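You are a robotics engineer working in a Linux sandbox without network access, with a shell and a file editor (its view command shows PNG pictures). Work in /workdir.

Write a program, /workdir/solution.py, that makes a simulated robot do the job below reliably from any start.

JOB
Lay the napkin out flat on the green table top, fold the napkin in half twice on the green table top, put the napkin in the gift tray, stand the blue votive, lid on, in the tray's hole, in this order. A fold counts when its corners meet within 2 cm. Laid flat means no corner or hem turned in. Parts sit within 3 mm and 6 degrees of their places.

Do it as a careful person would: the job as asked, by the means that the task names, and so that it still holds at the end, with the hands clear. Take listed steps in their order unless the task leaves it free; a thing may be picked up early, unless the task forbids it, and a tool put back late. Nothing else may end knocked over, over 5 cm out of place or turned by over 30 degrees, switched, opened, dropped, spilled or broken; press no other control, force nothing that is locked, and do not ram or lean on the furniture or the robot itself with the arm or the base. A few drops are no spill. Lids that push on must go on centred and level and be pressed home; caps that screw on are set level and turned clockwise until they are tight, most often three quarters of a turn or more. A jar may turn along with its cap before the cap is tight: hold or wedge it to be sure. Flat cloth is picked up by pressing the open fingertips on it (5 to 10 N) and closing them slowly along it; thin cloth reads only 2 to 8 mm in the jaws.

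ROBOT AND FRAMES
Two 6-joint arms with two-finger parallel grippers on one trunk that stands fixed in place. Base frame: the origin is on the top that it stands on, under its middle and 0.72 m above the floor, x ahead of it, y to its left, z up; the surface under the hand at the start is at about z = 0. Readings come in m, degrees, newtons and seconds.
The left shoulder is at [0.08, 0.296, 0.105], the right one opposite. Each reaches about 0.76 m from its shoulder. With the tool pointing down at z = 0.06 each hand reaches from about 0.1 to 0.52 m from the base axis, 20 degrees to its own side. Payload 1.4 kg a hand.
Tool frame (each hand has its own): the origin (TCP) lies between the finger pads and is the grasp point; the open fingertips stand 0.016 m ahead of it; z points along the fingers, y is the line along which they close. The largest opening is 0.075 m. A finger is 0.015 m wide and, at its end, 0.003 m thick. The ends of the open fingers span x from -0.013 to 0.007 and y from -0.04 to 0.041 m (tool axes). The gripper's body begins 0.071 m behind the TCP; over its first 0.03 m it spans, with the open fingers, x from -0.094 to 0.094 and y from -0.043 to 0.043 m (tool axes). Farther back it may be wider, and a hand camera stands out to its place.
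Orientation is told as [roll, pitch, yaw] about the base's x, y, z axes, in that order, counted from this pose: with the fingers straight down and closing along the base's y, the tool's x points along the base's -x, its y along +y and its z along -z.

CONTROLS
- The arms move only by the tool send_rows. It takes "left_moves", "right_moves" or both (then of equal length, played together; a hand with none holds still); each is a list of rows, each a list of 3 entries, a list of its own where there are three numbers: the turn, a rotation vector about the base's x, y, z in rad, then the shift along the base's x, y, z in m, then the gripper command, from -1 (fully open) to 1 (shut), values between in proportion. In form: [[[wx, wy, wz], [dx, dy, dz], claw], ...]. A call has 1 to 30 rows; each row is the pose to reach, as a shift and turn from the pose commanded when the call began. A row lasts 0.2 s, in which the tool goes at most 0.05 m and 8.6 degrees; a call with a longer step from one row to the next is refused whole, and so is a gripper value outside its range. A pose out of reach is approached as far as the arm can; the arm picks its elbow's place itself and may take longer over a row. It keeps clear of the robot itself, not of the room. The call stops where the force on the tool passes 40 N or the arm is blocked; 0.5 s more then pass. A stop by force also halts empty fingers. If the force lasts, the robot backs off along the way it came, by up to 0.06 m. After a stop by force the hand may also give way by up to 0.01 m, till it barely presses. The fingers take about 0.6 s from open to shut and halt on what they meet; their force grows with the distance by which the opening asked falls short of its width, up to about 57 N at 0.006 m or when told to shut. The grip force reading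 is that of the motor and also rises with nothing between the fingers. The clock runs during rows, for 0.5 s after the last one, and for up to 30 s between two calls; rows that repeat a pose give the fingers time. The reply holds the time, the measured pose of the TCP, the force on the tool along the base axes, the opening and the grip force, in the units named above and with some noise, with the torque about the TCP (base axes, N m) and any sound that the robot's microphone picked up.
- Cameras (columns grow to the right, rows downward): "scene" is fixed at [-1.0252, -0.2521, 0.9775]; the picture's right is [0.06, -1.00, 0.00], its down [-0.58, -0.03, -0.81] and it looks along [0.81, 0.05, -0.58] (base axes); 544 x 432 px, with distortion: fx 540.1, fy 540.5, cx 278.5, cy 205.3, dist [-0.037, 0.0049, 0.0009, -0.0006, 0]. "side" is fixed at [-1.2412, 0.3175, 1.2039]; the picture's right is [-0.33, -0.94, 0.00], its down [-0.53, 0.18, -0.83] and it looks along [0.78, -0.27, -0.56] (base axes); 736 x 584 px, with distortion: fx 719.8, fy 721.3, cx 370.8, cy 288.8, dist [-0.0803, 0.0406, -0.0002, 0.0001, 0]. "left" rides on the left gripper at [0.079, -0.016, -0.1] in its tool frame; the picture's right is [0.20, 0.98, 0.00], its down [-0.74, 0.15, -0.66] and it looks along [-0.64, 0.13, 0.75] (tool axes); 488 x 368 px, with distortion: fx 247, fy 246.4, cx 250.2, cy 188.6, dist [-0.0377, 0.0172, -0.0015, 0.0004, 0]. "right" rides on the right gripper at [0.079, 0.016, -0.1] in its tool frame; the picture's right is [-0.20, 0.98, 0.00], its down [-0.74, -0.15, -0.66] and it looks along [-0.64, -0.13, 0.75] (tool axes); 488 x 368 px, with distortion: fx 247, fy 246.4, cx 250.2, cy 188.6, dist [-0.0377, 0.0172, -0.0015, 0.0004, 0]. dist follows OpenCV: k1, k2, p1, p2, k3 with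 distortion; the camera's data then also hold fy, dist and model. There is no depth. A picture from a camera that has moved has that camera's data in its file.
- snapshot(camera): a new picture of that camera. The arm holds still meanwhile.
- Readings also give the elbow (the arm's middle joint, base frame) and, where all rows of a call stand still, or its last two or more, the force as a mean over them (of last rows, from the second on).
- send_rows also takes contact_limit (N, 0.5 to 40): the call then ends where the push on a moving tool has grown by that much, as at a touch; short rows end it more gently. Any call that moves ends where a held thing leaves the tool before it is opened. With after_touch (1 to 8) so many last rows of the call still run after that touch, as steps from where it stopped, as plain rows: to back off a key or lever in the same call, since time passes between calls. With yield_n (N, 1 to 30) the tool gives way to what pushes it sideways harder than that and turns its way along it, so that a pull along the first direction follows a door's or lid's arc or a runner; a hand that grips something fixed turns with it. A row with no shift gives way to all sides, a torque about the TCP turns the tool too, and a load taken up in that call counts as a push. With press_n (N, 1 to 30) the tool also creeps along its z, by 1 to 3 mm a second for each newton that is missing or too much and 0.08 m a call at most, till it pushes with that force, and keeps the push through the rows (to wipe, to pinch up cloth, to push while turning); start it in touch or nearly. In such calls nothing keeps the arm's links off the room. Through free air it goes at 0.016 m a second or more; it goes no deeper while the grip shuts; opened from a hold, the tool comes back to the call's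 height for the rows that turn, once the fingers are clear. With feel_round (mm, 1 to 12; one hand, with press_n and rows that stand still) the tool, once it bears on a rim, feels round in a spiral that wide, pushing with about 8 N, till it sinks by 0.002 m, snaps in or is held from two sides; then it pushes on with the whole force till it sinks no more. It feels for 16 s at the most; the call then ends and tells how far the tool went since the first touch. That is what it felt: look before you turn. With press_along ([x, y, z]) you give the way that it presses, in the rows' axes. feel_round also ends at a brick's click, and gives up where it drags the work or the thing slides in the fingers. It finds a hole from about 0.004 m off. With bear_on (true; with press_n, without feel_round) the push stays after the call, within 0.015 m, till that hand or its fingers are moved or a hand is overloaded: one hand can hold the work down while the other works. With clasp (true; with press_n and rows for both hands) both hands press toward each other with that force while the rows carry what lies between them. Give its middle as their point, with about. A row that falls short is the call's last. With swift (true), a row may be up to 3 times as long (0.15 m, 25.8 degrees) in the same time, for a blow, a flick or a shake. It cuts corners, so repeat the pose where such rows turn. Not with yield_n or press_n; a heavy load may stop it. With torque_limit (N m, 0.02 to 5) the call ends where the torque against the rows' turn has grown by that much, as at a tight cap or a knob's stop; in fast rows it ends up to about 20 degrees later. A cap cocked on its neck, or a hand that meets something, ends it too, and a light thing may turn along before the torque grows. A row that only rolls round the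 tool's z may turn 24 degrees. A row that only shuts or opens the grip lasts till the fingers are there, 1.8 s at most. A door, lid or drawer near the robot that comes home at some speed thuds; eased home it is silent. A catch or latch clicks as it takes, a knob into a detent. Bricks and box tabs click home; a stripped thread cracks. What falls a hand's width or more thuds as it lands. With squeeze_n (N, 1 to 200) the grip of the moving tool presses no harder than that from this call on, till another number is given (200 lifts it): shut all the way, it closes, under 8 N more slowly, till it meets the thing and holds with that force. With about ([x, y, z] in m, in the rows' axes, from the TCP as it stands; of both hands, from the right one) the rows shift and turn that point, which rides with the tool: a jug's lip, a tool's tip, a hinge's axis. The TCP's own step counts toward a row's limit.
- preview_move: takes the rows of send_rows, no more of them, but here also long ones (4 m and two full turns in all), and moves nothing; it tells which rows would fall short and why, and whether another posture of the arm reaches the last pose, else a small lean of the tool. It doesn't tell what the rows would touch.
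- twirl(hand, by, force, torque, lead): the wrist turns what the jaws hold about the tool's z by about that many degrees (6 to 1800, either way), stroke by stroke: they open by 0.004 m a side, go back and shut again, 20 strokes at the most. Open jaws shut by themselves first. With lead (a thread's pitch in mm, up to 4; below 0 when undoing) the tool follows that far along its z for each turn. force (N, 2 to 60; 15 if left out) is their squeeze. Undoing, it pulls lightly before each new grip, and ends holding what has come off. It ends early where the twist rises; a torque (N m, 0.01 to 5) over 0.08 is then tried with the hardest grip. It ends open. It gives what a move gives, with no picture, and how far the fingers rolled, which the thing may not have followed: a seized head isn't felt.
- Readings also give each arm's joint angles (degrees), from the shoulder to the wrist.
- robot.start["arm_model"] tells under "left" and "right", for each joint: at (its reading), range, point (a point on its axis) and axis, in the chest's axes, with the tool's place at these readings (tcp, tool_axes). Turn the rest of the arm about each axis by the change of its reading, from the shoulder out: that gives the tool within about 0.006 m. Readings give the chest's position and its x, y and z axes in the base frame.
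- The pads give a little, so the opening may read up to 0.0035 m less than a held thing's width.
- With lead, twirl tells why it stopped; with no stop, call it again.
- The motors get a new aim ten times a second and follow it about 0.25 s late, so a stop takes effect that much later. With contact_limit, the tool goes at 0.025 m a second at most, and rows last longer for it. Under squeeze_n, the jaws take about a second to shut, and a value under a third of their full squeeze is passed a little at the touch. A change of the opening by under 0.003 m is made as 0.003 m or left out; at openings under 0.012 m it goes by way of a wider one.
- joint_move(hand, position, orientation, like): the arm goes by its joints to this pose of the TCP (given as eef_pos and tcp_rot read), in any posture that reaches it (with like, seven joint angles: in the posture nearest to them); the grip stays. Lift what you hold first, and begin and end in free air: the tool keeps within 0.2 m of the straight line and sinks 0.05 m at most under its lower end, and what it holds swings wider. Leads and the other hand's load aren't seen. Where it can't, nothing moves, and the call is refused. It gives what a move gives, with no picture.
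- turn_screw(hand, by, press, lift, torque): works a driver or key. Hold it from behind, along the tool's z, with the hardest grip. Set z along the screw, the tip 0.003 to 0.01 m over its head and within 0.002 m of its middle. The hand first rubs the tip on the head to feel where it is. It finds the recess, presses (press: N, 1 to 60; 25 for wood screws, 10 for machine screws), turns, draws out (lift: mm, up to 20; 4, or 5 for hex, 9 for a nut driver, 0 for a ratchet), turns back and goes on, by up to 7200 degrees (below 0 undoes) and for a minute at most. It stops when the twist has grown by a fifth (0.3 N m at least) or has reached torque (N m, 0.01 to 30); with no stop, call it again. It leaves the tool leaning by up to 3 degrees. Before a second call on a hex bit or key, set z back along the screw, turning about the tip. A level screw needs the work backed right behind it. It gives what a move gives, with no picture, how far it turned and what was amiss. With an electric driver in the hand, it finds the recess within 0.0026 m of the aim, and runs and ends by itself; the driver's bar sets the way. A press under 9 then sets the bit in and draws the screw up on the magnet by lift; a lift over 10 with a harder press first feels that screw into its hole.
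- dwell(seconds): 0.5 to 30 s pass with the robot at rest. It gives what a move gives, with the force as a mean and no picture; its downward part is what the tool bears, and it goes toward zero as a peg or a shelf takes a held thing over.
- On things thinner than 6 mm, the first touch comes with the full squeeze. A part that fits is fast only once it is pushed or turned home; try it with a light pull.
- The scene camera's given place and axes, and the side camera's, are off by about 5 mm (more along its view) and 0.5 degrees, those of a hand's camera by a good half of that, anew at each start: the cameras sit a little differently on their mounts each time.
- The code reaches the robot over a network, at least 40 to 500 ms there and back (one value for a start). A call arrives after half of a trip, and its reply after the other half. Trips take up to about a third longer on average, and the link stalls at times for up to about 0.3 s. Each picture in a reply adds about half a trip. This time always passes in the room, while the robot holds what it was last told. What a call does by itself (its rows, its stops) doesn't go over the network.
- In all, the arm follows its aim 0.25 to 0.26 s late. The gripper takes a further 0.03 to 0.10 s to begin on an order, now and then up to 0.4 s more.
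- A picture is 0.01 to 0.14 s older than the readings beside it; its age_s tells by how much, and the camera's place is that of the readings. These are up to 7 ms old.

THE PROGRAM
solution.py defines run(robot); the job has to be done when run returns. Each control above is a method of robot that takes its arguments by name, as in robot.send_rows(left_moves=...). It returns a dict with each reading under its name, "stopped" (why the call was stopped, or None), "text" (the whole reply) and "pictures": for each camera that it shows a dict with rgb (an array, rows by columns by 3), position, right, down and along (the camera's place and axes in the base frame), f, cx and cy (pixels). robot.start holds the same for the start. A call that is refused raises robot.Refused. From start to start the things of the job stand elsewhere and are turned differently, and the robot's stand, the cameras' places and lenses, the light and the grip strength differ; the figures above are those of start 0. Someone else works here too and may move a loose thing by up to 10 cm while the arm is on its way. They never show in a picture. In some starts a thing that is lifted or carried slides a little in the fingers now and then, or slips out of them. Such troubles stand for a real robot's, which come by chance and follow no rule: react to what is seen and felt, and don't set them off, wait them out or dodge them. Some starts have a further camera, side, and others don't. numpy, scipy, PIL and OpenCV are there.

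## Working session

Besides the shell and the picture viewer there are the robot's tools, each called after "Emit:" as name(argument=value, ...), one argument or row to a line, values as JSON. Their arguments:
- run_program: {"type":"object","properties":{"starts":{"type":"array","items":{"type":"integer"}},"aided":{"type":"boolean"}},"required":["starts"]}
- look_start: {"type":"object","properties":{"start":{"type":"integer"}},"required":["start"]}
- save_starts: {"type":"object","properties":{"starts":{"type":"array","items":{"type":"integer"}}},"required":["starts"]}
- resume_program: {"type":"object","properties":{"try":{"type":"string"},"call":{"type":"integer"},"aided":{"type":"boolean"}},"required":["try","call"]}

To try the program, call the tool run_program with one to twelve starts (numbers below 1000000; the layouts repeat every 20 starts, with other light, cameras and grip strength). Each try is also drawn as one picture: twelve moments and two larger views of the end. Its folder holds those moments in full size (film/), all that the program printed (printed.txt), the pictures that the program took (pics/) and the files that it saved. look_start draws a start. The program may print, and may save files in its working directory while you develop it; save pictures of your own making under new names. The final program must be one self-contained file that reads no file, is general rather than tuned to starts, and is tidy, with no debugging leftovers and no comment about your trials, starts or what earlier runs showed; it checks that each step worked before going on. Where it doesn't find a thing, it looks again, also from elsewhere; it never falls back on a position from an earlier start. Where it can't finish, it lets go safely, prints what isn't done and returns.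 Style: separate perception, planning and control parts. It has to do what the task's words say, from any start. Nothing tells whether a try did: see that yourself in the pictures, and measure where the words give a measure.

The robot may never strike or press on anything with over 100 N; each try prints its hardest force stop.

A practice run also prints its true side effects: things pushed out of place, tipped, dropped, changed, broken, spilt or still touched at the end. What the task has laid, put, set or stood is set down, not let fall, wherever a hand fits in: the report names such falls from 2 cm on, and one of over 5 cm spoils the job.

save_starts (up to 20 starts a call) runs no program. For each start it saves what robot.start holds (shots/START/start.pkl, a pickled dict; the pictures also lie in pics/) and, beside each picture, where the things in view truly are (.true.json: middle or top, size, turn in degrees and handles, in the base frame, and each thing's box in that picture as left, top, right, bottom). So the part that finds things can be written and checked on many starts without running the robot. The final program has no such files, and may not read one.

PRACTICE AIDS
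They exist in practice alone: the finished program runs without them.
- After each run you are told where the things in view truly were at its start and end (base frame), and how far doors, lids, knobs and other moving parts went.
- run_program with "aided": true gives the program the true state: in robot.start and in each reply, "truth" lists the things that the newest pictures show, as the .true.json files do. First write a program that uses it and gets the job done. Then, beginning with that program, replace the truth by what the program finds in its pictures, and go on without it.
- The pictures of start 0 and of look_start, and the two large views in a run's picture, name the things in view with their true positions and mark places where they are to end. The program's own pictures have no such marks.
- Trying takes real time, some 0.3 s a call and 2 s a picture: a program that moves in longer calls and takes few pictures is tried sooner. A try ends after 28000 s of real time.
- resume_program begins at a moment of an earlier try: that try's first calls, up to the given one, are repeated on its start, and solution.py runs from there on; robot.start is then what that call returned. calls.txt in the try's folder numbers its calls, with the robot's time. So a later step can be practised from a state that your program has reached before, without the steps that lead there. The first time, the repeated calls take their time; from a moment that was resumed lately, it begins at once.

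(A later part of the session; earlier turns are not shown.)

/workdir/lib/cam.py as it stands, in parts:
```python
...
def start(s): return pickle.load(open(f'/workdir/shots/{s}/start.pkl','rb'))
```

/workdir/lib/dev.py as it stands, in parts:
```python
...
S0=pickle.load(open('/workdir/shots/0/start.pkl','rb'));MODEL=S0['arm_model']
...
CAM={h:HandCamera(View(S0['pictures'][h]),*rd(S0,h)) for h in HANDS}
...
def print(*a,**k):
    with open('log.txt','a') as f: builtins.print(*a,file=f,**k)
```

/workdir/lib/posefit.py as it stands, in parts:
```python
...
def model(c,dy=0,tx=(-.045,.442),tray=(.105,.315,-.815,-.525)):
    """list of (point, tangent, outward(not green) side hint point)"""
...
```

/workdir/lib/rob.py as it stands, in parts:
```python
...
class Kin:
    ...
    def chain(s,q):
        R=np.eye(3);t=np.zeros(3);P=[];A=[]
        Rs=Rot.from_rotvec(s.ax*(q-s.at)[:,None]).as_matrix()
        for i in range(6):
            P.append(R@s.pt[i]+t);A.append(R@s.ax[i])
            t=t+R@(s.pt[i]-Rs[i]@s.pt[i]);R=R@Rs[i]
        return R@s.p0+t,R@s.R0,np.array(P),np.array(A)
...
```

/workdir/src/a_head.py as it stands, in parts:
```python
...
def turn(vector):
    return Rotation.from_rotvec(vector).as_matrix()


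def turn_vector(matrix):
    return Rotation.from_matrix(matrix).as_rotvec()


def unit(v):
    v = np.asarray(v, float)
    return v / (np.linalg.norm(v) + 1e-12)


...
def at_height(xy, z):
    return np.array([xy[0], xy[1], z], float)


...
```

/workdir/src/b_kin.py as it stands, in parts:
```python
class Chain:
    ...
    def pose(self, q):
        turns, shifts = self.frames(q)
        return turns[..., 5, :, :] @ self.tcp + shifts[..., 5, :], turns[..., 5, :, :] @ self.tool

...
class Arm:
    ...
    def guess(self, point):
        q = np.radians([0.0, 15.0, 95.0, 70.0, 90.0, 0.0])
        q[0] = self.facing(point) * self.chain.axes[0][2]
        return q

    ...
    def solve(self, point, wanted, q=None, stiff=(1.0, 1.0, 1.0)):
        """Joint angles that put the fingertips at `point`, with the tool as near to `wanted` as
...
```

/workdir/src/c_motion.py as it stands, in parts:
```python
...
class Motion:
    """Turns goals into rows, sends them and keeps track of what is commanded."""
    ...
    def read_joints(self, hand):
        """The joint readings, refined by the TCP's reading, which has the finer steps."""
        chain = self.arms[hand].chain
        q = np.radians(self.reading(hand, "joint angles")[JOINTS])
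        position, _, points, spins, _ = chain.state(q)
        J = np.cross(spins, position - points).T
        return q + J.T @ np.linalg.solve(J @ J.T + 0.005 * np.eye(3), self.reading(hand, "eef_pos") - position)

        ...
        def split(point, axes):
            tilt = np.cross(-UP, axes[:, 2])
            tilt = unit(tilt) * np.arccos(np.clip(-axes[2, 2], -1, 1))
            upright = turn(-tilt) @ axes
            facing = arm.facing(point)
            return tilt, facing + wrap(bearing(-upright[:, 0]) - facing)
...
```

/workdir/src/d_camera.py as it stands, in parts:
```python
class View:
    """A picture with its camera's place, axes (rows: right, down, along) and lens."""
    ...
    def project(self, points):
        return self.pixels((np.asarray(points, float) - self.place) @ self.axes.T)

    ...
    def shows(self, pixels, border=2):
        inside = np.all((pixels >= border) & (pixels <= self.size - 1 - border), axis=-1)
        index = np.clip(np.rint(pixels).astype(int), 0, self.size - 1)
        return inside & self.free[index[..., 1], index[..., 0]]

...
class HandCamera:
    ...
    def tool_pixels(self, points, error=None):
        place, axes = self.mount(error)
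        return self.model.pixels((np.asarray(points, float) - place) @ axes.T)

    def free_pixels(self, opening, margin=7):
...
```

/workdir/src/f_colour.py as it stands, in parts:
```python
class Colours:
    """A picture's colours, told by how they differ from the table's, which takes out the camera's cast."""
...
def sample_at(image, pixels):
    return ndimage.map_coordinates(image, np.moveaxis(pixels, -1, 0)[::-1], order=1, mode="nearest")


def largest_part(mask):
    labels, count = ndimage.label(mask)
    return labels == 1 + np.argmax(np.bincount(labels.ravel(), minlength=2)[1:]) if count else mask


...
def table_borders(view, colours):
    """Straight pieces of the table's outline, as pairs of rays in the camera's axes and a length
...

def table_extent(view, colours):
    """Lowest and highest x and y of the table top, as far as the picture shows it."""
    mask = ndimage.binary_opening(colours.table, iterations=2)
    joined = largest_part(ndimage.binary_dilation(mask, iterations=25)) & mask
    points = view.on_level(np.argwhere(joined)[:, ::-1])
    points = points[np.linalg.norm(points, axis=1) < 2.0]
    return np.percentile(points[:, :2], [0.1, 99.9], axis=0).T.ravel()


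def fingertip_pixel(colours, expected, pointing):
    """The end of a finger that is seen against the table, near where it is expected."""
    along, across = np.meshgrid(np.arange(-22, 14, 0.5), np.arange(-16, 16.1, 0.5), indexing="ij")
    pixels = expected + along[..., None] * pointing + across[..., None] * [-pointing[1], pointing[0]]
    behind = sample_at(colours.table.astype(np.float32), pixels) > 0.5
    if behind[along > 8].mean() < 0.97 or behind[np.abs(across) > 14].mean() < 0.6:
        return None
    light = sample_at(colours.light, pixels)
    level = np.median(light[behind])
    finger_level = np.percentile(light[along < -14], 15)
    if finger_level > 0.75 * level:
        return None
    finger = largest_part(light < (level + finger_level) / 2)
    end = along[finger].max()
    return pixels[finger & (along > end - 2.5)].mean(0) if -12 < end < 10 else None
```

View /workdir/view/a.png

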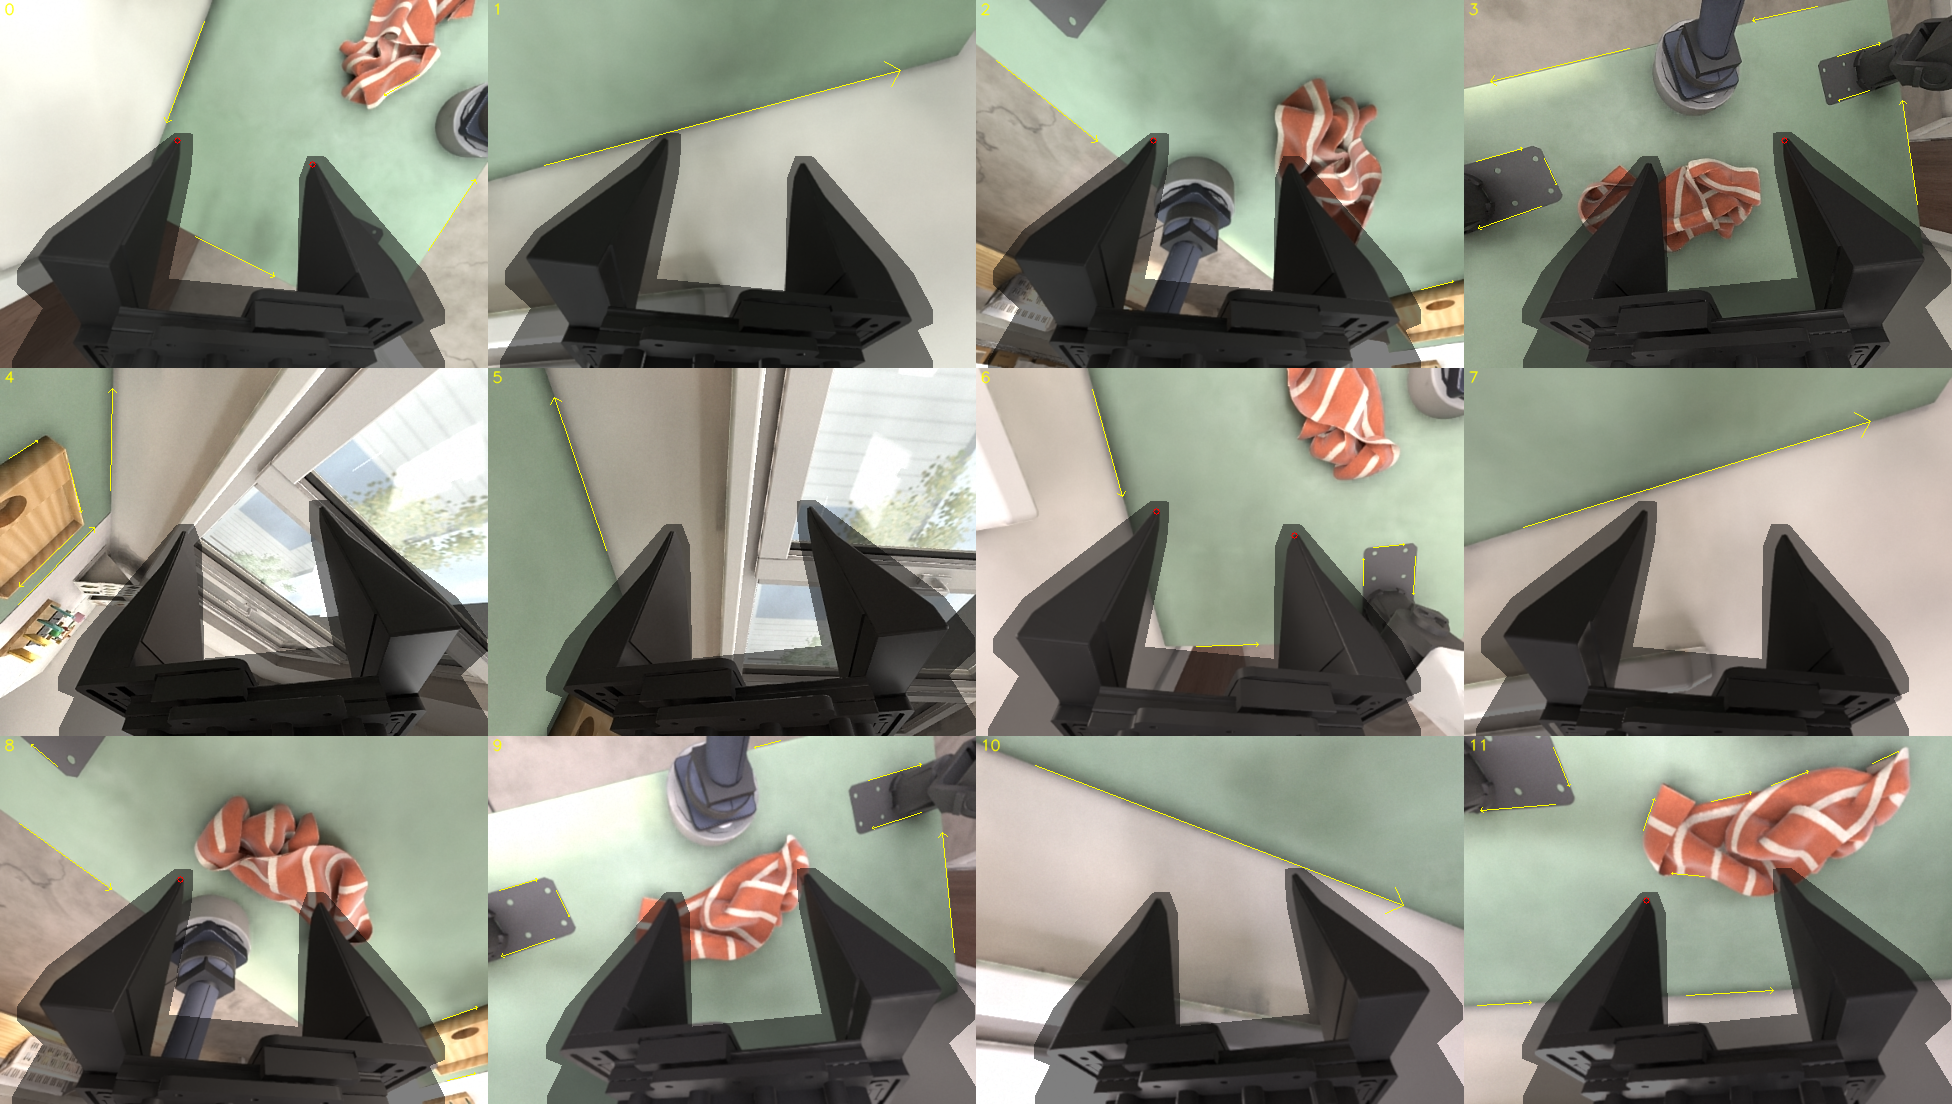

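```bash
cd /workdir; python - <<'E'
p='src/f_colour.py';s=open(p).read()
a=s.index('def table_extent');b=s.index('def fingertip_pixel')
s=s[:a]+'''def table_extent(view, colours):
    """Lowest and highest x and y of the table top, as far as the picture shows it."""
    xs, ys = np.arange(-0.4, 1.0, 0.005), np.arange(-1.5, 1.5, 0.005)
    pixels = view.project(np.dstack(np.meshgrid(xs, ys, [0.0], indexing="ij")))
    green = (sample_at(colours.table.astype(np.float32), pixels) > 0.5) & view.shows(pixels)
    extent = []
    for values, cover in ((xs, green.sum(1)), (ys, green.sum(0))):
        inside = cover > 0.2 * cover.max()
        inside &= largest_part(ndimage.binary_dilation(inside, iterations=30 if values is ys else 2))
        extent += [values[inside].min(), values[inside].max()]
    return np.array(extent)


'''+s[b:]
open(p,'w').write(s)
E
cat > src/g_calib.py <<'E'
class Calibration:
    """Finds each arm's joint offsets and its camera's mount from the table's edges, the fingertips
    and touches of the table. Unknowns: twelve for each arm, the four edges, and each picture's play."""

    OFFSET_SPREAD = np.radians([1.0, 1.0, 1.0, 3.0, 3.0, 3.0])
    MOUNT_SPREAD = np.r_[[0.003] * 3, np.radians([0.3] * 3)]
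    PLAY_SPREAD = np.radians([0.06, 0.06, 0.08, 0.2, 0.2, 0.2])
    TIP_SPREAD = 0.008
    SEEN_TIP = np.array([0.0055, 0.0015, 0.016])     # the finger's corner that its camera sees, jaws shut
    OUTWARD = np.array([[-1.0, 0, 0], [1.0, 0, 0], [0, -1.0, 0], [0, 1.0, 0]])
    KEPT = 14

    def __init__(self, arms, cameras, extent):
        self.arms, self.cameras = arms, cameras
        self.rough_extent, self.extent = extent.copy(), extent.copy()
        self.sightings = []
        self.tips = {h: {-1: [], 1: []} for h in HANDS}
        self.touches = {h: [] for h in HANDS}

    def camera_pose(self, hand, q, error=None):
        """Place and axes of a hand's camera; q and error may be stacks."""
        camera = self.cameras[hand]
        error = camera.error if error is None else error
        position, axes = self.arms[hand].chain.pose(q)
        place = position + (axes @ (camera.place + error[..., :3])[..., None])[..., 0]
        return place, camera.axes @ np.swapaxes(axes @ turn(error[..., 3:]), -1, -2)

    def add_picture(self, hand, q_read, opening, view, colours):
        """Takes in a picture; returns the joints' true angles at that moment."""
        for side in (-1, 1):
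            corner = (self.SEEN_TIP + [0, opening / 2, 0]) * [1, side, 1]
            expected, root = self.cameras[hand].tool_pixels([corner, corner + [-0.003, 0.007 * side, -0.026]], np.zeros(6))
            pixel = fingertip_pixel(colours, expected, unit(expected - root)) if opening > 0.07 else None
            if pixel is not None:
                self.tips[hand][side].append(np.r_[corner, pixel])
        sighting = dict(hand=hand, q=q_read, borders=table_borders(view, colours), play=np.zeros(6))
        if sighting["borders"]:
            own = [s for s in self.sightings if s["hand"] == hand]
            if len(own) >= self.KEPT:
                weakest = min(own, key=lambda s: s["weight"])
                self.sightings = [s for s in self.sightings if s is not weakest]
            self.sightings.append(sighting)
            self.fit()
        return q_read + self.arms[hand].offset + sighting["play"]

    def _match(self, sighting, gate):
        """The borders of a picture that lie along an edge of the table: rays, edge numbers, weights."""
        hand = sighting["hand"]
        place, axes = self.camera_pose(hand, sighting["q"] + self.arms[hand].offset + sighting["play"])
        matched = []
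        for rays, length in sighting["borders"]:
            sight = rays @ axes
            if np.any(sight[:, 2] > -0.25 * np.linalg.norm(sight, axis=1)):
                continue
            ends = place - sight * (place[2] / sight[:, 2:])
            outward = self.OUTWARD @ unit(np.cross(ends[1] - ends[0], UP))
            edge = int(np.argmax(outward))
            aside = abs(ends[:, edge // 2].mean() - self.extent[edge])
            if outward[edge] > 0.97 and aside < gate * (0.5 + 1.5 * np.linalg.norm(ends.mean(0) - place)):
                matched += [(ray, edge, min(length / 100, 1.0) ** 0.5 / 0.6) for ray in rays]
        sighting["weight"] = sum(m[2] for m in matched)
        return [np.array(column) for column in zip(*matched)]

    def _edge_errors(self, hand, x, rays, edges):
        """Pixels by which the rays miss their edges; rows of x hold joints, mount error and extent."""
        place, axes = self.camera_pose(hand, x[:, :6], x[:, 6:12])
        across = np.abs(self.OUTWARD[edges])
        to_edge = across * x[:, 12 + edges, None] - place[:, None]
        normal = np.cross(to_edge, np.cross(across, UP)) @ np.swapaxes(axes, 1, 2)
        return np.sum(normal * rays, -1) / np.linalg.norm(normal[..., :2], axis=-1) * self.cameras[hand].model.lens[0, 0]

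    def _arm_errors(self, hand, x):
        """What is known of one arm alone, in standard deviations; rows of x hold offsets and mount error."""
        arm, camera = self.arms[hand], self.cameras[hand]
        errors = [x[:, :6] / self.OFFSET_SPREAD, x[:, 6:] / self.MOUNT_SPREAD]
        usual = arm.guess(at_height(arm.chain.foot + [0.3, 0.0], 0.0))
        errors.append((arm.chain.pose(usual + x[:, :6])[0] - arm.chain.pose(usual)[0]) / self.TIP_SPREAD)
        for seen in filter(None, self.tips[hand].values()):
            seen = np.median(seen, axis=0)
            errors.append(np.array([camera.tool_pixels(seen[:3], row[6:]) - seen[3:] for row in x]) / 0.8)
        for q, lowest in self.touches[hand]:
            position, axes = arm.chain.pose(q + x[:, :6])
            errors.append((position + axes @ lowest)[:, 2:] / 0.001)
        return np.hstack(errors)

    @staticmethod
    def _linearise(function, x):
        values = function(x + np.vstack([np.zeros(len(x)), 1e-5 * np.eye(len(x))]))
        return values[0], (values[1:] - values[0]).T / 1e-5

    def fit(self):
        size = 28 + 6 * len(self.sightings)
        own = {h: np.arange(12) + 12 * i for i, h in enumerate(HANDS)}
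        for gate, softness in ((0.06, 12.0), (0.06, 6.0), (0.03, 3.0), (0.02, 2.0), (0.02, 2.0)):
            blocks = [(np.arange(24, 28), (self.extent - self.rough_extent) / 0.02, np.eye(4) / 0.02)]
            for hand, columns in own.items():
                x = np.r_[self.arms[hand].offset, self.cameras[hand].error]
                blocks.append((columns, *self._linearise(lambda rows: self._arm_errors(hand, rows), x)))
            for i, sighting in enumerate(self.sightings):
                hand, play = sighting["hand"], 28 + 6 * i + np.arange(6)
                blocks.append((play, sighting["play"] / self.PLAY_SPREAD, np.diag(1 / self.PLAY_SPREAD)))
                matched = self._match(sighting, gate)
                if matched:
                    x = np.r_[sighting["q"] + self.arms[hand].offset + sighting["play"], self.cameras[hand].error, self.extent]
                    error, slope = self._linearise(lambda rows: self._edge_errors(hand, rows, *matched[:2]), x)
                    weight = matched[2] / np.hypot(1, error / softness)
                    blocks.append((np.r_[own[hand], 24:28, play], error * weight, np.c_[slope, slope[:, :6]] * weight[:, None]))
                    sighting["error"] = error
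            normal, gradient = np.zeros((size, size)), np.zeros(size)
            for columns, error, slope in blocks:
                normal[np.ix_(columns, columns)] += slope.T @ slope
                gradient[columns] += slope.T @ error
            step = -np.linalg.solve(normal, gradient)
            for hand, columns in own.items():
                self.arms[hand].offset = self.arms[hand].offset + step[columns[:6]]
                self.cameras[hand].error = self.cameras[hand].error + step[columns[6:]]
            self.extent += step[24:28]
            for sighting, change in zip(self.sightings, step[28:].reshape(-1, 6)):
                sighting["play"] += change
        self.covariance = np.linalg.inv(normal)[:28, :28]
E
cat > /tmp/c2.py <<'E'
import sys,time; sys.path.insert(0,'/workdir/lib')
from dev import *
import builtins,glob,copy; print=builtins.print
exec(open('/workdir/src/f_colour.py').read());exec(open('/workdir/src/g_calib.py').read())
if 0:
  for s in list(range(22))+[28,36,39,59,1000,1019,50007,999999]:
    S=pickle.load(open(f'/workdir/shots/{s}/start.pkl','rb'));v=View(S['pictures']['scene']);print(s,table_extent(v,Colours(v)))
class Rb: start=S0
Calibration.KEPT=40
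def load(r,sel=None):
    S=pickle.load(open(f'/workdir/runs/008_start{r}/shots.pkl','rb'));v=View(S[0]['pic']);C=Colours(v);tint=C.tint
    m=Motion(Rb,MODEL);cams=copy.deepcopy(CAM);K=Calibration(m.arms,cams,table_extent(v,C));fit=K.fit;K.fit=lambda:0
    for i,s in enumerate(S):
        h=s['cam']
        if h not in HANDS or (sel and not sel(i,s)): continue
        m.reply=s['state'];v=View(s['pic']);op=s['state'][h+'_opening'];v.free=CAM[h].free_pixels(op);C=Colours(v,tint)
        K.add_picture(h,m.read_joints(h),op,v,C)
    K.fit=fit;return m,K,S
if __name__=='__main__':
  for r in range(8):
    m,K,S=load(r);t=time.time();K.fit();K.fit();t=time.time()-t
    E=np.concatenate([s.get('error',[]) for s in K.sightings]);print(r,'ext',K.extent,'res',np.percentile(np.abs(E),[50,90,100]),len(E),'t %.2f'%t,'play',np.degrees(np.std([s['play'] for s in K.sightings],0)).round(2))
    for i,h in enumerate(HANDS):
        a=m.arms[h];q=a.guess(at_height(a.chain.foot+[.3,0],0));sd=np.sqrt(np.diag(K.covariance))[12*i:12*i+12]
        tz=[]
        for s in S:
            if s['cam']==h and s['tag']=='touch':
                m.reply=s['state'];p,ax=m.tip(h);tz.append(round(1000*(p[2]-.015*abs(ax[2,1])),1))
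        print('  ',h[0],'off',np.degrees(a.offset).round(1),'±',np.degrees(sd[:6]).round(1),'mount',(K.cameras[h].error[:3]*1000).round(1),np.degrees(K.cameras[h].error[3:]).round(1),'tcp',(1000*(a.chain.pose(q+a.offset)[0]-a.chain.pose(q)[0])).round(1),'touch',*tz)
E
python /tmp/c2.py
```

```text
0 ext [-0.053  0.444 -0.989  0.362] res [0.187 0.728 1.505] 110 t 0.12 play [0.01 0.01 0.03 0.13 0.16 0.09]
   l off [-0.5 -0.5  0.2  0.7 -1.5  3.8] ± [0.2 0.3 0.4 0.3 0.2 0.3] mount [ 1.8  2.8 -1.1] [ 0.2 -0.5 -0.2] tcp [-3.6 -4.7  2.3] touch 1.6 6.0
   r off [-0.4  1.  -0.6 -0.  -2.1 -0.8] ± [0.2 0.3 0.4 0.3 0.2 0.3] mount [ 2.3 -0.5  1.3] [ 0.1 -1.3  0.1] tcp [ 2.8  3.8 -2.5] touch
1 ext [-0.046  0.452 -0.974  0.367] res [0.267 0.767 2.941] 116 t 0.13 play [0.01 0.02 0.04 0.18 0.13 0.11]
   l off [-0.5  0.6 -1.1 -0.3 -0.5 -2.4] ± [0.3 0.4 0.4 0.3 0.2 0.3] mount [ 6.1  1.6 -2.2] [-0.1 -0.1 -0.2] tcp [6.3 3.  0.5] touch 1.6 6.6
   r off [-0.2  0.4 -0.8 -1.6 -2.3 -2.2] ± [0.3 0.3 0.4 0.3 0.2 0.4] mount [ 0.7 -1.5 -0.9] [-0.3 -0.3 -0.2] tcp [10.3  4.2  0.3] touch 1.3 6.0
2 ext [-0.047  0.452 -1.021  0.368] res [0.18  0.604 3.726] 108 t 0.13 play [0.02 0.01 0.03 0.14 0.18 0.09]
   l off [ 0.5  0.1 -0.8 -0.5  2.4  3.2] ± [0.3 0.4 0.4 0.3 0.2 0.4] mount [1.3 0.4 0.8] [ 0.2 -0.2 -0.1] tcp [6.  2.1 1.9] touch 2.0 7.1
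   r off [ 0.4  0.3 -0.9 -1.   0.5 -1.7] ± [0.2 0.3 0.4 0.3 0.1 0.3] mount [ 0.6  0.7 -2.2] [-0.1 -0.2 -0. ] tcp [ 8.4 -0.5  1.1] touch 1.3 6.6
3 ext [-0.055  0.442 -1.002  0.367] res [0.19  0.59  0.958] 124 t 0.13 play [0.02 0.01 0.04 0.16 0.17 0.08]
   l off [-0.6  1.1 -0.8  2.3 -1.1 -2.5] ± [0.3 0.3 0.4 0.3 0.2 0.4] mount [-2.7 -1.   4. ] [-0.5 -0.  -0.2] tcp [-6.1  2.1 -0.4] touch 1.7 6.3
   r off [-0.5 -0.2  0.1  0.4 -2.1  2.1] ± [0.2 0.3 0.4 0.3 0.1 0.3] mount [ 1.9 -0.4 -5.2] [ 0.  -0.4 -0. ] tcp [-1.8  5.1  1. ] touch 7.0 5.0
4 ext [-0.046  0.45  -1.009  0.363] res [0.19  0.525 0.981] 116 t 0.13 play [0.01 0.01 0.03 0.13 0.22 0.1 ]
   l off [ 0.4 -0.6  0.2 -1.8 -0.4 -0.9] ± [0.3 0.4 0.4 0.3 0.2 0.3] mount [ 2.  -2.7  3. ] [ 0.4 -0.5  0. ] tcp [ 6.7 -2.4  0.9] touch 0.1 4.7
   r off [ 0.   0.7 -0.4 -1.  -0.5  0.1] ± [0.2 0.3 0.4 0.3 0.1 0.3] mount [-2.7  0.4  0.7] [ 0.1 -0.6  0.1] tcp [ 6.   1.6 -2.8] touch 0.5 3.6
5 ext [-0.058  0.442 -1.012  0.371] res [0.147 0.364 0.728] 118 t 0.13 play [0.01 0.01 0.02 0.09 0.12 0.08]
   l off [-0.   0.5 -0.6  2.5  0.9 -5. ] ± [0.3 0.3 0.4 0.3 0.2 0.4] mount [-1.2 -2.2  2.3] [-0.1 -0.4 -0. ] tcp [-7.3  6.4  2. ] touch 2.4 7.9
   r off [-0.2 -0.  -0.3  1.5 -0.9  2.2] ± [0.2 0.3 0.3 0.3 0.2 0.3] mount [-1.   0.3  1.5] [-0.1 -0.3 -0.1] tcp [-4.9  3.2  2.6] touch 15.2 7.1
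6 ext [-0.059  0.439 -1.009  0.363] res [0.207 0.577 1.456] 124 t 0.13 play [0.01 0.02 0.04 0.15 0.12 0.08]
   l off [-0.2  0.5 -0.4  1.3 -0.7  3.6] ± [0.2 0.3 0.4 0.2 0.2 0.3] mount [ 2.  -0.9 -0.6] [-0.1 -0.4 -0.1] tcp [-3.4 -3.7  0.3] touch 1.1 5.0
   r off [-0.6  0.4 -0.5  1.8 -1.4 -0.3] ± [0.3 0.3 0.3 0.3 0.2 0.4] mount [ 1.7 -2.1 -0.9] [-0.1 -0.2  0. ] tcp [-5.3  0.8  1.2] touch 13.3 115.3
7 ext [-0.057  0.437 -1.01   0.355] res [0.38  1.633 4.165] 112 t 0.12 play [0.02 0.03 0.06 0.3  0.51 0.22]
   l off [ 1.3 -3.6  3.7 -4.3 -1.7  1.8] ± [0.3 0.4 0.4 0.3 0.2 0.3] mount [3.3 3.5 2.2] [ 1.4 -1.2  0.1] tcp [  1.6 -12.8   0.8] touch -1.9 0.0
   r off [-0.3  0.7 -0.1  2.2 -0.3 -2.5] ± [0.2 0.3 0.3 0.3 0.2 0.3] mount [ 5.7  2.2 -1.5] [-0.1 -0.2  0.1] tcp [-8.8 -2.1 -1.2] touch 17.8 120.9
```

```bash
cd /workdir; cat > /tmp/c3.py <<'E'
exec(open('/tmp/c2.py').read().split("if __name__")[0])
m,K,S=load(7)
print(S[5]['pic']['position'],S[5]['pic']['right'],S[5]['pic'].get('age_s'),S[5]['state']['left_joint angles'],S[5]['state']['left_eef_pos'])
for s in S:
    h=s['cam']
    if h in HANDS:
        m.reply=s['state'];p,ax=K.camera_pose(h,m.read_joints(h));v=View(s['pic'])
        print(h,s['tag'],(1000*(p-v.place)).round(1),np.degrees(turn_vector(ax.T@v.axes)).round(2),end=' | ')
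K.fit();K.fit();print()
for s in K.sightings:
    if s['hand']=='left':print(np.degrees(s['play']).round(1),K._match(s,.02)[1:2],s.get('error'))
E
python /tmp/c3.py
```

```text
[0.194 0.098 0.386] [-0.961  0.14  -0.239] 0.03 [22.6, -21.4, 0.0, 97.7, 84.1, 69.8, 92.9] [0.2267, 0.1239, 0.2651]
right start [-0.8 -0.8  0.3] [ 0.08 -0.05  0.1 ] | left start [-1.4 -0.7  0. ] [ 0.06 -0.08 -0.1 ] | left far [-0.4 -0.8  0.2] [ 0.04 -0.22  0.22] | left far [-1.5 -1.5  0.4] [-0.01 -0.13 -0.25] | left far [ 2.4 -2.5  1.3] [0.08 0.82 1.23] | left far [-1.7 -0.9 -0.1] [ 0.14 -0.33 -0.42] | left far [-1.4 -0.8  0. ] [ 0.   -0.15 -0.14] | left far [-0.2 -1.1  0.3] [ 0.06 -0.13 -0.14] | left near [-1.6 -0.1 -0.8] [ 0.18 -0.07 -0.06] | left near [-1.  -0.9 -0.2] [ 0.02 -0.07  0.06] | left near [-0.9  0.  -0.2] [ 0.15 -0.17 -0.1 ] | left near [-1.1  0.5 -0. ] [ 0.15 -0.16  0.01] | left near [-1.4 -0.5 -0. ] [ 0.1  -0.13 -0.03] | left near [-0.8 -0.  -0. ] [ 0.02 -0.16 -0.14] | left touch [-1.6 -0.2 -0. ] [ 0.04 -0.06 -0.02] | left touch [-1.5 -0.4 -0.2] [ 0.08 -0.09  0.05] | right far [-0.2 -0.6  0.2] [ 0.11 -0.02 -0.09] | right far [-1.1  0.   0.4] [ 0.11 -0.24  0.1 ] | right far [-0.2 -0.6  0.1] [ 0.17 -0.14 -0.01] | right far [-1.1 -0.3  0.4] [ 0.13 -0.1   0.1 ] | right far [-1.3 -0.8 -0.1] [ 0.14 -0.13  0.11] | right far [ 0.2 -0.2  0.2] [-0.03 -0.19  0.06] | right far [ 0.5 -0.1  0.3] [-0.1  -0.14  0.1 ] | right near [-0.6 -1.  -0. ] [ 0.07 -0.07 -0.03] | right near [-0.1 -0.9  0.2] [ 0.   -0.11 -0.01] | right near [-0.3 -1.2 -0.4] [ 0.35 -0.07  0.32] | right near [-0.4 -1.  -0. ] [ 0.01 -0.04  0.01] | right near [ 0.  -0.5  0.2] [ 0.05 -0.11 -0.  ] | right near [-0.2 -0.9  0.3] [ 0.11 -0.16  0.04] | right touch [-0.9 -0.9 -0.2] [ 0.04 -0.04  0.03] | right touch [-1.1 -1.  -0.1] [ 0.12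 -0.1   0.02] | 
[ 0.   0.   0.   0.2  0.3 -0.2] [array([1, 1, 1, 1, 3, 3])] [-0.977 -0.135  0.052  0.624  1.205 -0.573]
[ 0.  -0.1 -0.1  0.  -0.9  0.6] [array([1, 1, 0, 0, 0, 0])] [ 3.247  3.388 -2.728 -2.424 -1.743 -1.182]
[-0.  -0.  -0.1 -0.3 -0.   0. ] [array([1, 1, 3, 3])] [ 0.27   0.114  0.306 -0.768]
[-0.1 -0.  -0.  -0.6  0.9 -0.2] [array([0, 0])] [-0.216  1.648]
[ 0.   0.   0.1  0.8 -0.4  0.2] [array([1, 1])] [-1.11  -1.099]
[-0.  -0.  -0.1 -0.4  0.2  0. ] [array([1, 1, 0, 0])] [ 0.629  0.374 -0.349  0.179]
[-0.1  0.   0.   0.3  1.4 -0.6] [array([1, 1, 3, 3])] [-1.239 -1.011  2.871  2.552]
[ 0.  -0.  -0.1 -0.2  0.2 -0.2] [array([1, 1])] [-0.101  0.568]
[ 0.   0.   0.1  0.2 -0.7  0.3] [array([1, 1, 3, 3])] [-0.635 -1.075  0.181 -1.132]
[-0.  -0.  -0.  -0.1  0.   0.2] [array([1, 1])] [ 0.597 -0.084]
[-0.  -0.  -0.  -0.1  0.3 -0. ] [array([1, 1])] [-0.139  0.652]
[ 0.1  0.   0.  -0.5 -0.7 -0.3] [array([1, 1, 1, 1, 3, 3])] [-4.165 -3.5   -0.762  0.824 -1.258 -3.555]
[ 0.  -0.  -0.   0.3 -1.1  0.4] [array([0, 0, 0, 0])] [-1.128 -0.838 -0.275 -0.059]
[-0.   0.   0.1  0.2  0.4  0. ] [array([1, 1, 3, 3])] [-1.041 -0.269  1.152 -0.359]
[0. 0. 0. 0. 0. 0.] [] None
```

```bash
cd /workdir; python - <<'E'
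p='src/g_calib.py';s=open(p).read()
s=s.replace('''    def add_picture(self, hand, q_read, opening, view, colours):
        """Takes in a picture; returns the joints' true angles at that moment."""
''','''    def joints_of(self, hand, q_read, view):
        """The joint readings at the moment of a picture, from the camera's place that comes with it."""
        def errors(q):
            place, axes = self.camera_pose(hand, q, np.zeros(6))
            return np.c_[(place - view.place) / 0.001, turn_vector(view.axes.T @ axes) / 0.0007, (q - q_read) / 0.003]
        error, slope = self._linearise(errors, q_read)
        return q_read - np.linalg.lstsq(slope, error, rcond=None)[0]

    def add_picture(self, hand, q_read, opening, view, colours):
        """Takes in a picture; returns the joints' true angles at that moment."""
''')
open(p,'w').write(s)
E
sed -i 's/K.add_picture(h,m.read_joints(h),op,v,C)/K.add_picture(h,K.joints_of(h,m.read_joints(h),v),op,v,C)/' /tmp/c2.py
cat > /tmp/c3.py <<'E'
exec(open('/tmp/c2.py').read().split("if __name__")[0])
A=[]
for r in range(8):
    m,K,S=load(r);K.fit()
    K.rough_extent=np.array([-.051,.448,-1.005,.365]);
    src=open('/workdir/src/g_calib.py').read()
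    exec(src.replace('/ 0.02, np.eye(4) / 0.02','/ 0.0005, np.eye(4) / 0.0005').replace('class Calibration','class C2'));K.__class__=C2;K.fit();K.fit()
    E=np.concatenate([s.get('error',[]) for s in K.sightings]);print(r,'ext',K.extent,'res',np.percentile(np.abs(E),[50,90,100]),len(E),'play',np.degrees(np.std([s['play'] for s in K.sightings],0)).round(2))
    for i,h in enumerate(HANDS):
        a=m.arms[h];q=a.guess(at_height(a.chain.foot+[.3,0],0))
        print('  ',h[0],'off',np.degrees(a.offset).round(1),'mount',(K.cameras[h].error[:3]*1000).round(1),np.degrees(K.cameras[h].error[3:]).round(1),'tcp',(1000*(a.chain.pose(q+a.offset)[0]-a.chain.pose(q)[0])).round(1))
    for s in K.sightings:
        h=s['hand'];place,axes=K.camera_pose(h,s['q']+m.arms[h].offset+s['play'])
        for rays,n in s['borders']:
            d=rays@axes;e=place-d*((place[2]-.003)/d[:,2:]);o=K.OUTWARD@unit(np.cross(e[1]-e[0],UP));k=o.argmax();c=e.mean(0)
            if o[k]>.99 and 0<c[0]<.13 and .17<abs(c[1])<.43 and not(k==3 and c[1]>.3):A.append((k,np.sign(c[1]),c[k//2],r))
A=np.array(A)
for k in range(4):
    for sg in(-1,1):
        print(k,sg,(A[(A[:,0]==k)&(A[:,1]==sg),2]*1000).round(1))
E
python /tmp/c3.py
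```

```text
0 ext [-0.053  0.444 -0.992  0.362] res [0.204 0.658 1.543] 110 play [0.01 0.01 0.03 0.13 0.17 0.09]
   l off [-0.5 -0.4  0.2  0.6 -1.5  3.7] mount [ 1.7  2.7 -1.4] [ 0.1 -0.5 -0.2] tcp [-3.2 -4.7  2. ]
   r off [-0.3  1.  -0.7  0.1 -2.1 -0.8] mount [ 2.1 -0.7  1.4] [ 0.  -1.2  0.1] tcp [ 2.9  3.9 -1.9]
1 ext [-0.046  0.451 -0.982  0.368] res [0.256 0.759 1.606] 116 play [0.01 0.02 0.04 0.18 0.13 0.11]
   l off [-0.5  0.6 -1.  -0.4 -0.4 -2.5] mount [ 6.3  1.6 -2.5] [-0.1 -0.1 -0.2] tcp [6.2 3.  0.5]
   r off [-0.1  0.3 -0.8 -1.5 -2.3 -2.1] mount [ 0.7 -1.5 -1.1] [-0.3 -0.2 -0.1] tcp [10.3  4.4  0.5]
2 ext [-0.047  0.451 -1.022  0.368] res [0.164 0.632 3.773] 108 play [0.02 0.01 0.03 0.13 0.18 0.1 ]
   l off [ 0.5  0.2 -0.8 -0.5  2.4  3.1] mount [1.3 0.4 0.7] [ 0.2 -0.1 -0.1] tcp [6.1 2.  1.7]
   r off [ 0.4  0.4 -0.9 -1.   0.5 -1.6] mount [ 0.6  0.6 -2.4] [-0.1 -0.1 -0. ] tcp [ 8.6 -0.3  0.7]
3 ext [-0.055  0.442 -1.003  0.367] res [0.172 0.581 0.939] 124 play [0.01 0.01 0.04 0.16 0.17 0.07]
   l off [-0.6  1.2 -0.8  2.3 -1.  -2.5] mount [-2.7 -0.9  3.9] [-0.4  0.  -0.2] tcp [-6.2  2.  -0.9]
   r off [-0.6 -0.2  0.   0.4 -2.2  2. ] mount [ 1.9 -0.4 -5.3] [ 0.  -0.3  0. ] tcp [-1.8  4.8  1.2]
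4 ext [-0.046  0.449 -1.009  0.363] res [0.181 0.544 1.019] 116 play [0.01 0.01 0.03 0.12 0.22 0.09]
   l off [ 0.4 -0.6  0.2 -1.8 -0.4 -1. ] mount [ 2.1 -2.7  2.8] [ 0.4 -0.4  0. ] tcp [ 6.6 -2.5  0.7]
   r off [-0.   0.7 -0.4 -1.  -0.5  0.1] mount [-2.7  0.4  0.5] [ 0.  -0.5  0.1] tcp [ 5.8  1.5 -2.8]
5 ext [-0.058  0.441 -1.012  0.372] res [0.146 0.327 0.769] 118 play [0.01 0.01 0.02 0.08 0.1  0.07]
   l off [ 0.   0.5 -0.6  2.5  0.9 -5. ] mount [-1.3 -2.2  2.1] [-0.1 -0.3 -0. ] tcp [-7.5  6.3  2. ]
   r off [-0.2 -0.  -0.2  1.5 -0.9  2.2] mount [-1.1  0.3  1.4] [-0.1 -0.2 -0.1] tcp [-4.9  3.5  2.2]
6 ext [-0.059  0.439 -1.011  0.363] res [0.214 0.566 1.415] 124 play [0.01 0.02 0.04 0.14 0.12 0.08]
   l off [-0.2  0.5 -0.4  1.3 -0.7  3.5] mount [ 1.9 -1.  -0.7] [-0.1 -0.3 -0.1] tcp [-3.4 -3.7  0. ]
   r off [-0.6  0.5 -0.4  1.7 -1.4 -0.2] mount [ 1.8 -2.1 -1.1] [-0.1 -0.1  0. ] tcp [-5.1  0.9  0.7]
7 ext [-0.057  0.436 -1.01   0.355] res [0.412 1.672 4.027] 112 play [0.03 0.03 0.06 0.29 0.5  0.21]
   l off [ 1.2 -3.1  3.4 -4.2 -1.7  1.8] mount [3.7 3.3 2. ] [ 1.3 -1.3  0. ] tcp [  2.5 -12.7  -0.2]
   r off [-0.1  0.7 -0.1  2.1 -0.3 -2.4] mount [ 5.6  2.1 -1.6] [-0.1 -0.2  0.1] tcp [-8.6 -1.5 -1.3]
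0 -1 [ 91.1  92.6  92.9  92.5  98.6  99.2  97.4  92.  102.2  98.5  99.5  99.6  99.4 100.4  89.8  91.1  91.8  98.5  98.8  98.7  97.7  99.4  86.6  87.3  87.4  87.   88.   86.9
  86.1  86.1]
0 1 [91.3 91.1 90.9 91.9 99.  99.7 98.6 99.2 97.5 98.8 96.2 97.6 90.  88.7 91.9 90.1 90.6 97.9 97.4 99.3 96.5 98.7 88.1 85.8 86.9 88.8 87.5 86.7 93.2 89.2 97.7 87.7]
1 -1 [23.2 23.3 31.3 30.8 30.9 29.9 30.7 31.  32.  21.9 18.4 21.5 22.4 30.3 29.7 29.9 29.3 18.9 18.4 19.5 18.8 20.1 17.9 18.9 17.8 20.3 20.  18.7 18.1 16.4 18.5]
1 1 [23.4 23.4 23.  23.  24.4 23.9 30.6 30.4 32.3 31.  28.5 28.9 29.7 31.7 28.3 29.5 21.2 22.2 20.9 21.5 23.3 22.7 22.  29.4 30.4 30.1 30.9 18.9 18.  18.6 18.7 18.3 18.3
 18.2 20.4 18.9 18.4 22.7 25.4]
2 -1 [-201.4 -200.6 -199.5 -202.5 -200.2 -202.4 -201.2 -202.4 -199.9 -200.7 -200.3 -199.5 -198.9 -198.  -200.5 -200.4 -200.9 -204.  -203.5 -202.4 -202.8 -201.3]
2 1 []
3 -1 []
3 1 [197.3 197.2 202.3 201.5 202.5 203.1 200.4 198.4 199.  195.7 199.8 201.3 201.3 198.9 198.1 200.2 197.3 207.9]
```

```bash
cd /workdir; sed -i 's/K.fit=fit;return/del K.fit;return/' /tmp/c2.py; python /tmp/c3.py
```

```text
0 ext [-0.051  0.448 -1.005  0.365] res [0.21  0.634 1.767] 110 play [0.01 0.01 0.04 0.15 0.18 0.09]
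   l off [-0.8  0.  -0.6  0.9 -1.4  3.4] mount [ 1.4  2.5 -1.6] [ 0.  -0.3 -0.3] tcp [-0.8 -2.5  2.8]
   r off [-0.2  1.6 -1.3 -0.2 -2.1 -0.6] mount [ 2.2 -0.7  1.3] [ 0.  -1.2  0.1] tcp [ 6.4  4.6 -3. ]
1 ext [-0.05   0.448 -1.005  0.365] res [0.243 0.709 2.499] 116 play [0.01 0.02 0.04 0.22 0.16 0.11]
   l off [ 0.   0.1 -0.5 -0.5 -0.4 -2. ] mount [ 6.7  1.8 -2.8] [ 0.  -0.2 -0.1] tcp [4.4 0.1 0.7]
   r off [ 0.1 -0.2 -0.6 -1.2 -2.2 -2. ] mount [ 1.  -2.2 -1.6] [-0.6 -0.2 -0.2] tcp [7.9 5.3 2.4]
2 ext [-0.05   0.448 -1.005  0.365] res [0.185 0.593 2.917] 108 play [0.02 0.02 0.04 0.17 0.17 0.11]
   l off [ 0.8  0.1 -0.5 -0.7  2.3  3.5] mount [1.7 0.5 0.6] [ 0.3 -0.2 -0.1] tcp [ 5.2 -0.4  0.9]
   r off [ 0.3 -0.2 -0.5 -0.7  0.4 -1.7] mount [ 1.   0.6 -2.4] [-0.1 -0.3 -0.1] tcp [ 5.2 -0.9  2.1]
3 ext [-0.052  0.447 -1.005  0.366] res [0.18  0.604 1.157] 124 play [0.01 0.02 0.04 0.17 0.22 0.1 ]
   l off [-0.5  1.6 -1.3  2.1 -0.8 -2.3] mount [-3.2 -1.   4.3] [-0.5  0.1 -0.1] tcp [-3.2  1.8 -1.1]
   r off [-0.6  0.3 -0.6  0.4 -2.1  2. ] mount [ 1.5 -0.2 -5. ] [ 0.1 -0.2  0.1] tcp [0.9 4.4 1. ]
4 ext [-0.049  0.448 -1.005  0.365] res [0.183 0.654 1.276] 116 play [0.01 0.01 0.03 0.12 0.26 0.11]
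   l off [ 0.3 -0.8  0.2 -1.4 -0.5 -1.1] mount [ 2.8 -2.8  1.9] [ 0.4 -0.4  0.1] tcp [ 5.3 -2.4  2.1]
   r off [-0.2  0.4 -0.4 -0.5 -0.7 -0. ] mount [-2.2  0.4 -0.2] [-0.  -0.5  0. ] tcp [ 3.8  0.7 -0.6]
5 ext [-0.053  0.446 -1.005  0.367] res [0.215 0.672 1.05 ] 118 play [0.01 0.02 0.04 0.17 0.27 0.11]
   l off [ 0.7  1.1 -1.   1.8  1.3 -4.3] mount [-2.3 -2.2  3.3] [-0.1 -0.2  0. ] tcp [-2.9  3.5 -0.2]
   r off [-0.6  0.3 -0.5  1.2 -1.1  1.8] mount [-1.7  0.9  2.4] [ 0.3 -0.2  0.1] tcp [-2.9  1.4  1. ]
6 ext [-0.053  0.446 -1.005  0.365] res [0.252 0.738 1.296] 124 play [0.02 0.02 0.05 0.23 0.26 0.13]
   l off [-0.6  1.2 -1.5  1.4 -0.6  3.1] mount [ 0.8 -1.2  0.1] [-0.2 -0.1 -0.2] tcp [ 1.  -1.   0.4]
   r off [-0.6  1.2 -1.1  1.4 -1.2 -0.2] mount [ 0.8 -1.5 -0.2] [0.2 0.  0.2] tcp [-1.   0.3 -0.5]
7 ext [-0.052  0.446 -1.005  0.364] res [0.497 2.216 3.507] 112 play [0.03 0.03 0.08 0.36 0.56 0.23]
   l off [ 0.3 -2.7  1.9 -3.4 -1.5  1. ] mount [3.5 3.1 0.4] [ 1.2 -0.7  0. ] tcp [ 6.3 -6.8  4.1]
   r off [-0.5  1.9 -1.7  2.3 -0.4 -2.6] mount [ 5.2  3.1 -1.8] [0.3 0.1 0.2] tcp [-2.2 -3.6 -0.9]
0 -1 [ 93.7  94.6  95.9  95.6  95.   95.5  93.7  91.6 100.   95.8  95.8  97.2  96.2  98.3  92.5  93.8  94.1  95.7  95.8  96.6  94.4  97.9  91.1  92.1  90.9  92.7  92.1  93.1
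  94.1  91.1]
0 1 [ 93.6  93.8  93.   94.4  96.5  96.7  95.7  95.9  95.5  96.6  94.3  94.9  93.1  91.   94.8  92.3  93.5  95.   94.3  97.6  94.8  95.8  96.1  88.6  92.1  93.7  93.   92.3
  97.2  94.4 102.8  93.2]
1 -1 [25.6 25.3 27.7 27.5 27.1 27.2 26.9 28.4 30.2 24.5 23.  23.9 24.6 27.2 26.2 27.2 26.9 24.  23.2 25.9 23.5 23.9 21.7 24.6 23.8 24.1 25.  24.6 23.4 22.6 22. ]
1 1 [25.6 25.6 24.8 25.3 26.5 26.3 28.2 27.3 29.3 27.6 26.4 25.8 27.  29.2 26.3 26.9 24.4 27.8 24.4 23.5 26.1 25.1 25.  26.1 27.7 27.6 27.6 23.9 22.4 22.  24.3 23.6 23.7
 24.8 25.1 24.4 24.1 27.5 28.9]
2 -1 [-198.9 -198.5 -200.8 -205.4 -203.3 -205.8 -204.1 -206.  -198.2 -198.7 -202.9 -202.9 -197.5 -198.  -199.5 -198.5 -198.5 -200.3 -199.3 -200.  -198.  -197.5]
2 1 []
3 -1 []
3 1 [197.9 197.9 201.6 203.7 200.9 201.7 199.1 195.4 196.9 192.3 200.9 203.3 193.9 199.2 197.6 195.3 201.6 211.9]
```

```bash
cd /workdir; cat > /tmp/c4.py <<'E'
exec(open('/tmp/c2.py').read().split("if __name__")[0])
EXT=np.array([-.051,.448,-1.005,.365])
def edge_err(place,axes,rays,edges,ext):
    across=np.abs(Calibration.OUTWARD[edges]);n=np.cross(across*ext[edges,None]-place,np.cross(across,UP))@axes.T
    return (n*rays).sum(1)/np.linalg.norm(n[:,:2],axis=1)*247
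for r in range(8):
    m,K,S=load(r);K.fit();K.fit()
    for h in HANDS:
        SS=[(s,K._match(s,.04)) for s in K.sightings if s['hand']==h];SS=[(s,M) for s,M in SS if M]
        ch=m.arms[h].chain;cam=K.cameras[h];out=[]
        def pose(x,q,mode):
            p,ax=ch.pose(q+x[:6])
            if mode=='base':p=p+x[12:15]
            if mode=='rotonly':p=ch.pose(q)[0]+x[12:15]
            if mode=='tool':p=p+ax@x[12:15]
            return p+ax@(cam.place+x[6:9]),cam.axes@(ax@turn(x[9:12])).T
        for mode in('none','base','rotonly'):
            def res(x):
                o=[x[:6]/R(3),x[6:12]/K.MOUNT_SPREAD,x[12:15]/.02]
                for seen in filter(None,K.tips[h].values()):
                    seen=np.median(seen,0);o.append((cam.tool_pixels(seen[:3],x[6:12])-seen[3:])/.8)
                for s,M in SS:
                    e=edge_err(*pose(x,s['q'],mode),M[0],M[1],EXT)
                    o.append(e*M[2]*.5)
                return np.concatenate(o)
            f=least_squares(res,np.zeros(15),x_scale=.01,loss='soft_l1');x=f.x
            out.append(f'{mode} {f.cost:5.1f}'+(f' {np.degrees(x[:6]).round(1)} {(x[12:]*1000).round(1)}' if mode!='none' else ''))
        print(r,h[0],*out)
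E
python /tmp/c4.py
```

```text
0 l none  21.4 base   8.5 [-0.2 -0.2 -0.3  0.5 -1.4  4. ] [ 1.   5.7 -1.4] rotonly  21.0 [-0.3  0.1  0.1  0.1 -1.5  3.9] [ 0.2  0.9 -0.3]
0 r none  26.9 base  14.8 [-0.2  1.3 -0.2 -0.7 -2.1 -0.6] [  2.7 -10.    3.3] rotonly  25.1 [-0.4  0.1  0.1  0.1 -2.6 -0.8] [  5.3 -11.3   5.1]
1 l none  11.6 base  11.3 [-0.1  0.  -0.7 -0.3 -0.6 -2.1] [-0.5 -0.7 -1.2] rotonly  15.8 [ 0.1 -0.4 -0.4 -0.4 -0.7 -1.7] [ 0.5 -1.7  2.6]
1 r none  51.2 base  27.2 [ 0.3  1.9 -2.5 -1.5 -2.1 -1.7] [ -7.2 -14.5  -1.6] rotonly  53.7 [ 0.1 -0.8 -0.8 -0.8 -2.8 -2.1] [ -2.9 -15.4   8.8]
2 l none  21.7 base  16.4 [ 0.6 -0.1 -1.4 -0.1  2.3  3.2] [-3.9 -1.5 -4.1] rotonly  26.3 [ 1.2 -0.5 -0.5 -0.5  2.5  3.6] [-0.  -1.1  4. ]
2 r none  26.6 base  24.5 [ 0.6 -0.2  1.5 -2.4  0.5 -1.3] [1.  2.2 7.8] rotonly  24.9 [ 0.4 -0.4 -0.4 -0.4  0.3 -1.5] [2.5 0.4 3.9]
3 l none  50.1 base  12.0 [-0.2  0.5 -2.   4.1 -1.4 -2.1] [11.7  0.8 -8.6] rotonly  39.7 [-1.2  1.1  1.1  1.1 -1.3 -2.6] [ 6.2 -0.5 -3.7]
3 r none  26.8 base  17.2 [-0.1  0.6  0.1 -0.6 -2.   2.4] [ 2.2 -6.2  3.1] rotonly  33.0 [-0.3  0.1  0.1  0.1 -2.5  2. ] [ 2.3 -5.4 -0.2]
4 l none  48.5 base   7.8 [-0.1  0.9 -2.  -1.2 -0.4 -1.4] [-10.9   0.3  -2.3] rotonly  40.0 [ 0.5 -1.  -1.  -1.  -0.6 -1. ] [-5.9 -2.3  6. ]
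4 r none  16.3 base  15.2 [ 0.1  0.8 -0.  -1.2 -0.7  0.3] [ 0.6 -1.7  2.8] rotonly  22.4 [ 0.1 -0.2 -0.2 -0.2 -0.9  0.2] [ 2.3 -2.2  1. ]
5 l none  64.4 base   8.8 [ 0.3 -0.2 -0.3  2.9  0.6 -4.8] [11.8 -4.9 -3.1] rotonly  55.1 [ 0.1  0.9  0.9  0.9  1.1 -4.7] [ 6.1  0.6 -3.4]
5 r none  48.3 base   9.2 [-0.1  0.4 -1.5  2.3 -0.9  2.4] [ 6.6 -2.9 -4.4] rotonly  24.4 [ 0.1  0.5  0.5  0.5 -1.1  2.3] [ 5.2 -3.6 -1.3]
6 l none  33.2 base  14.5 [-0.3  0.7 -1.5  1.9 -0.9  3.5] [ 7.4  3.  -4.5] rotonly  27.3 [-0.5  0.4  0.4  0.4 -1.   3.2] [ 5.8  0.9 -2.3]
6 r none  75.2 base  16.0 [-0.1  0.8 -0.7  1.8 -1.2  0.2] [10.  -1.7 -0.8] rotonly  33.0 [-0.4  0.7  0.7  0.7 -1.5 -0. ] [ 9.3 -0.9 -4. ]
7 l none 105.6 base  55.6 [-0.3  0.6 -1.2 -4.6 -1.2  0.6] [-20.1   2.2   0.7] rotonly 108.5 [ 0.5 -1.9 -1.9 -1.9 -1.7  1. ] [-9.6 -5.5 11. ]
7 r none 124.9 base  22.6 [ 0.   0.7 -1.1  3.4 -0.4 -2.1] [15.   1.8 -3.1] rotonly  55.2 [-0.4  1.2  1.2  1.2 -0.8 -2.3] [12.9  2.9 -6.8]
```

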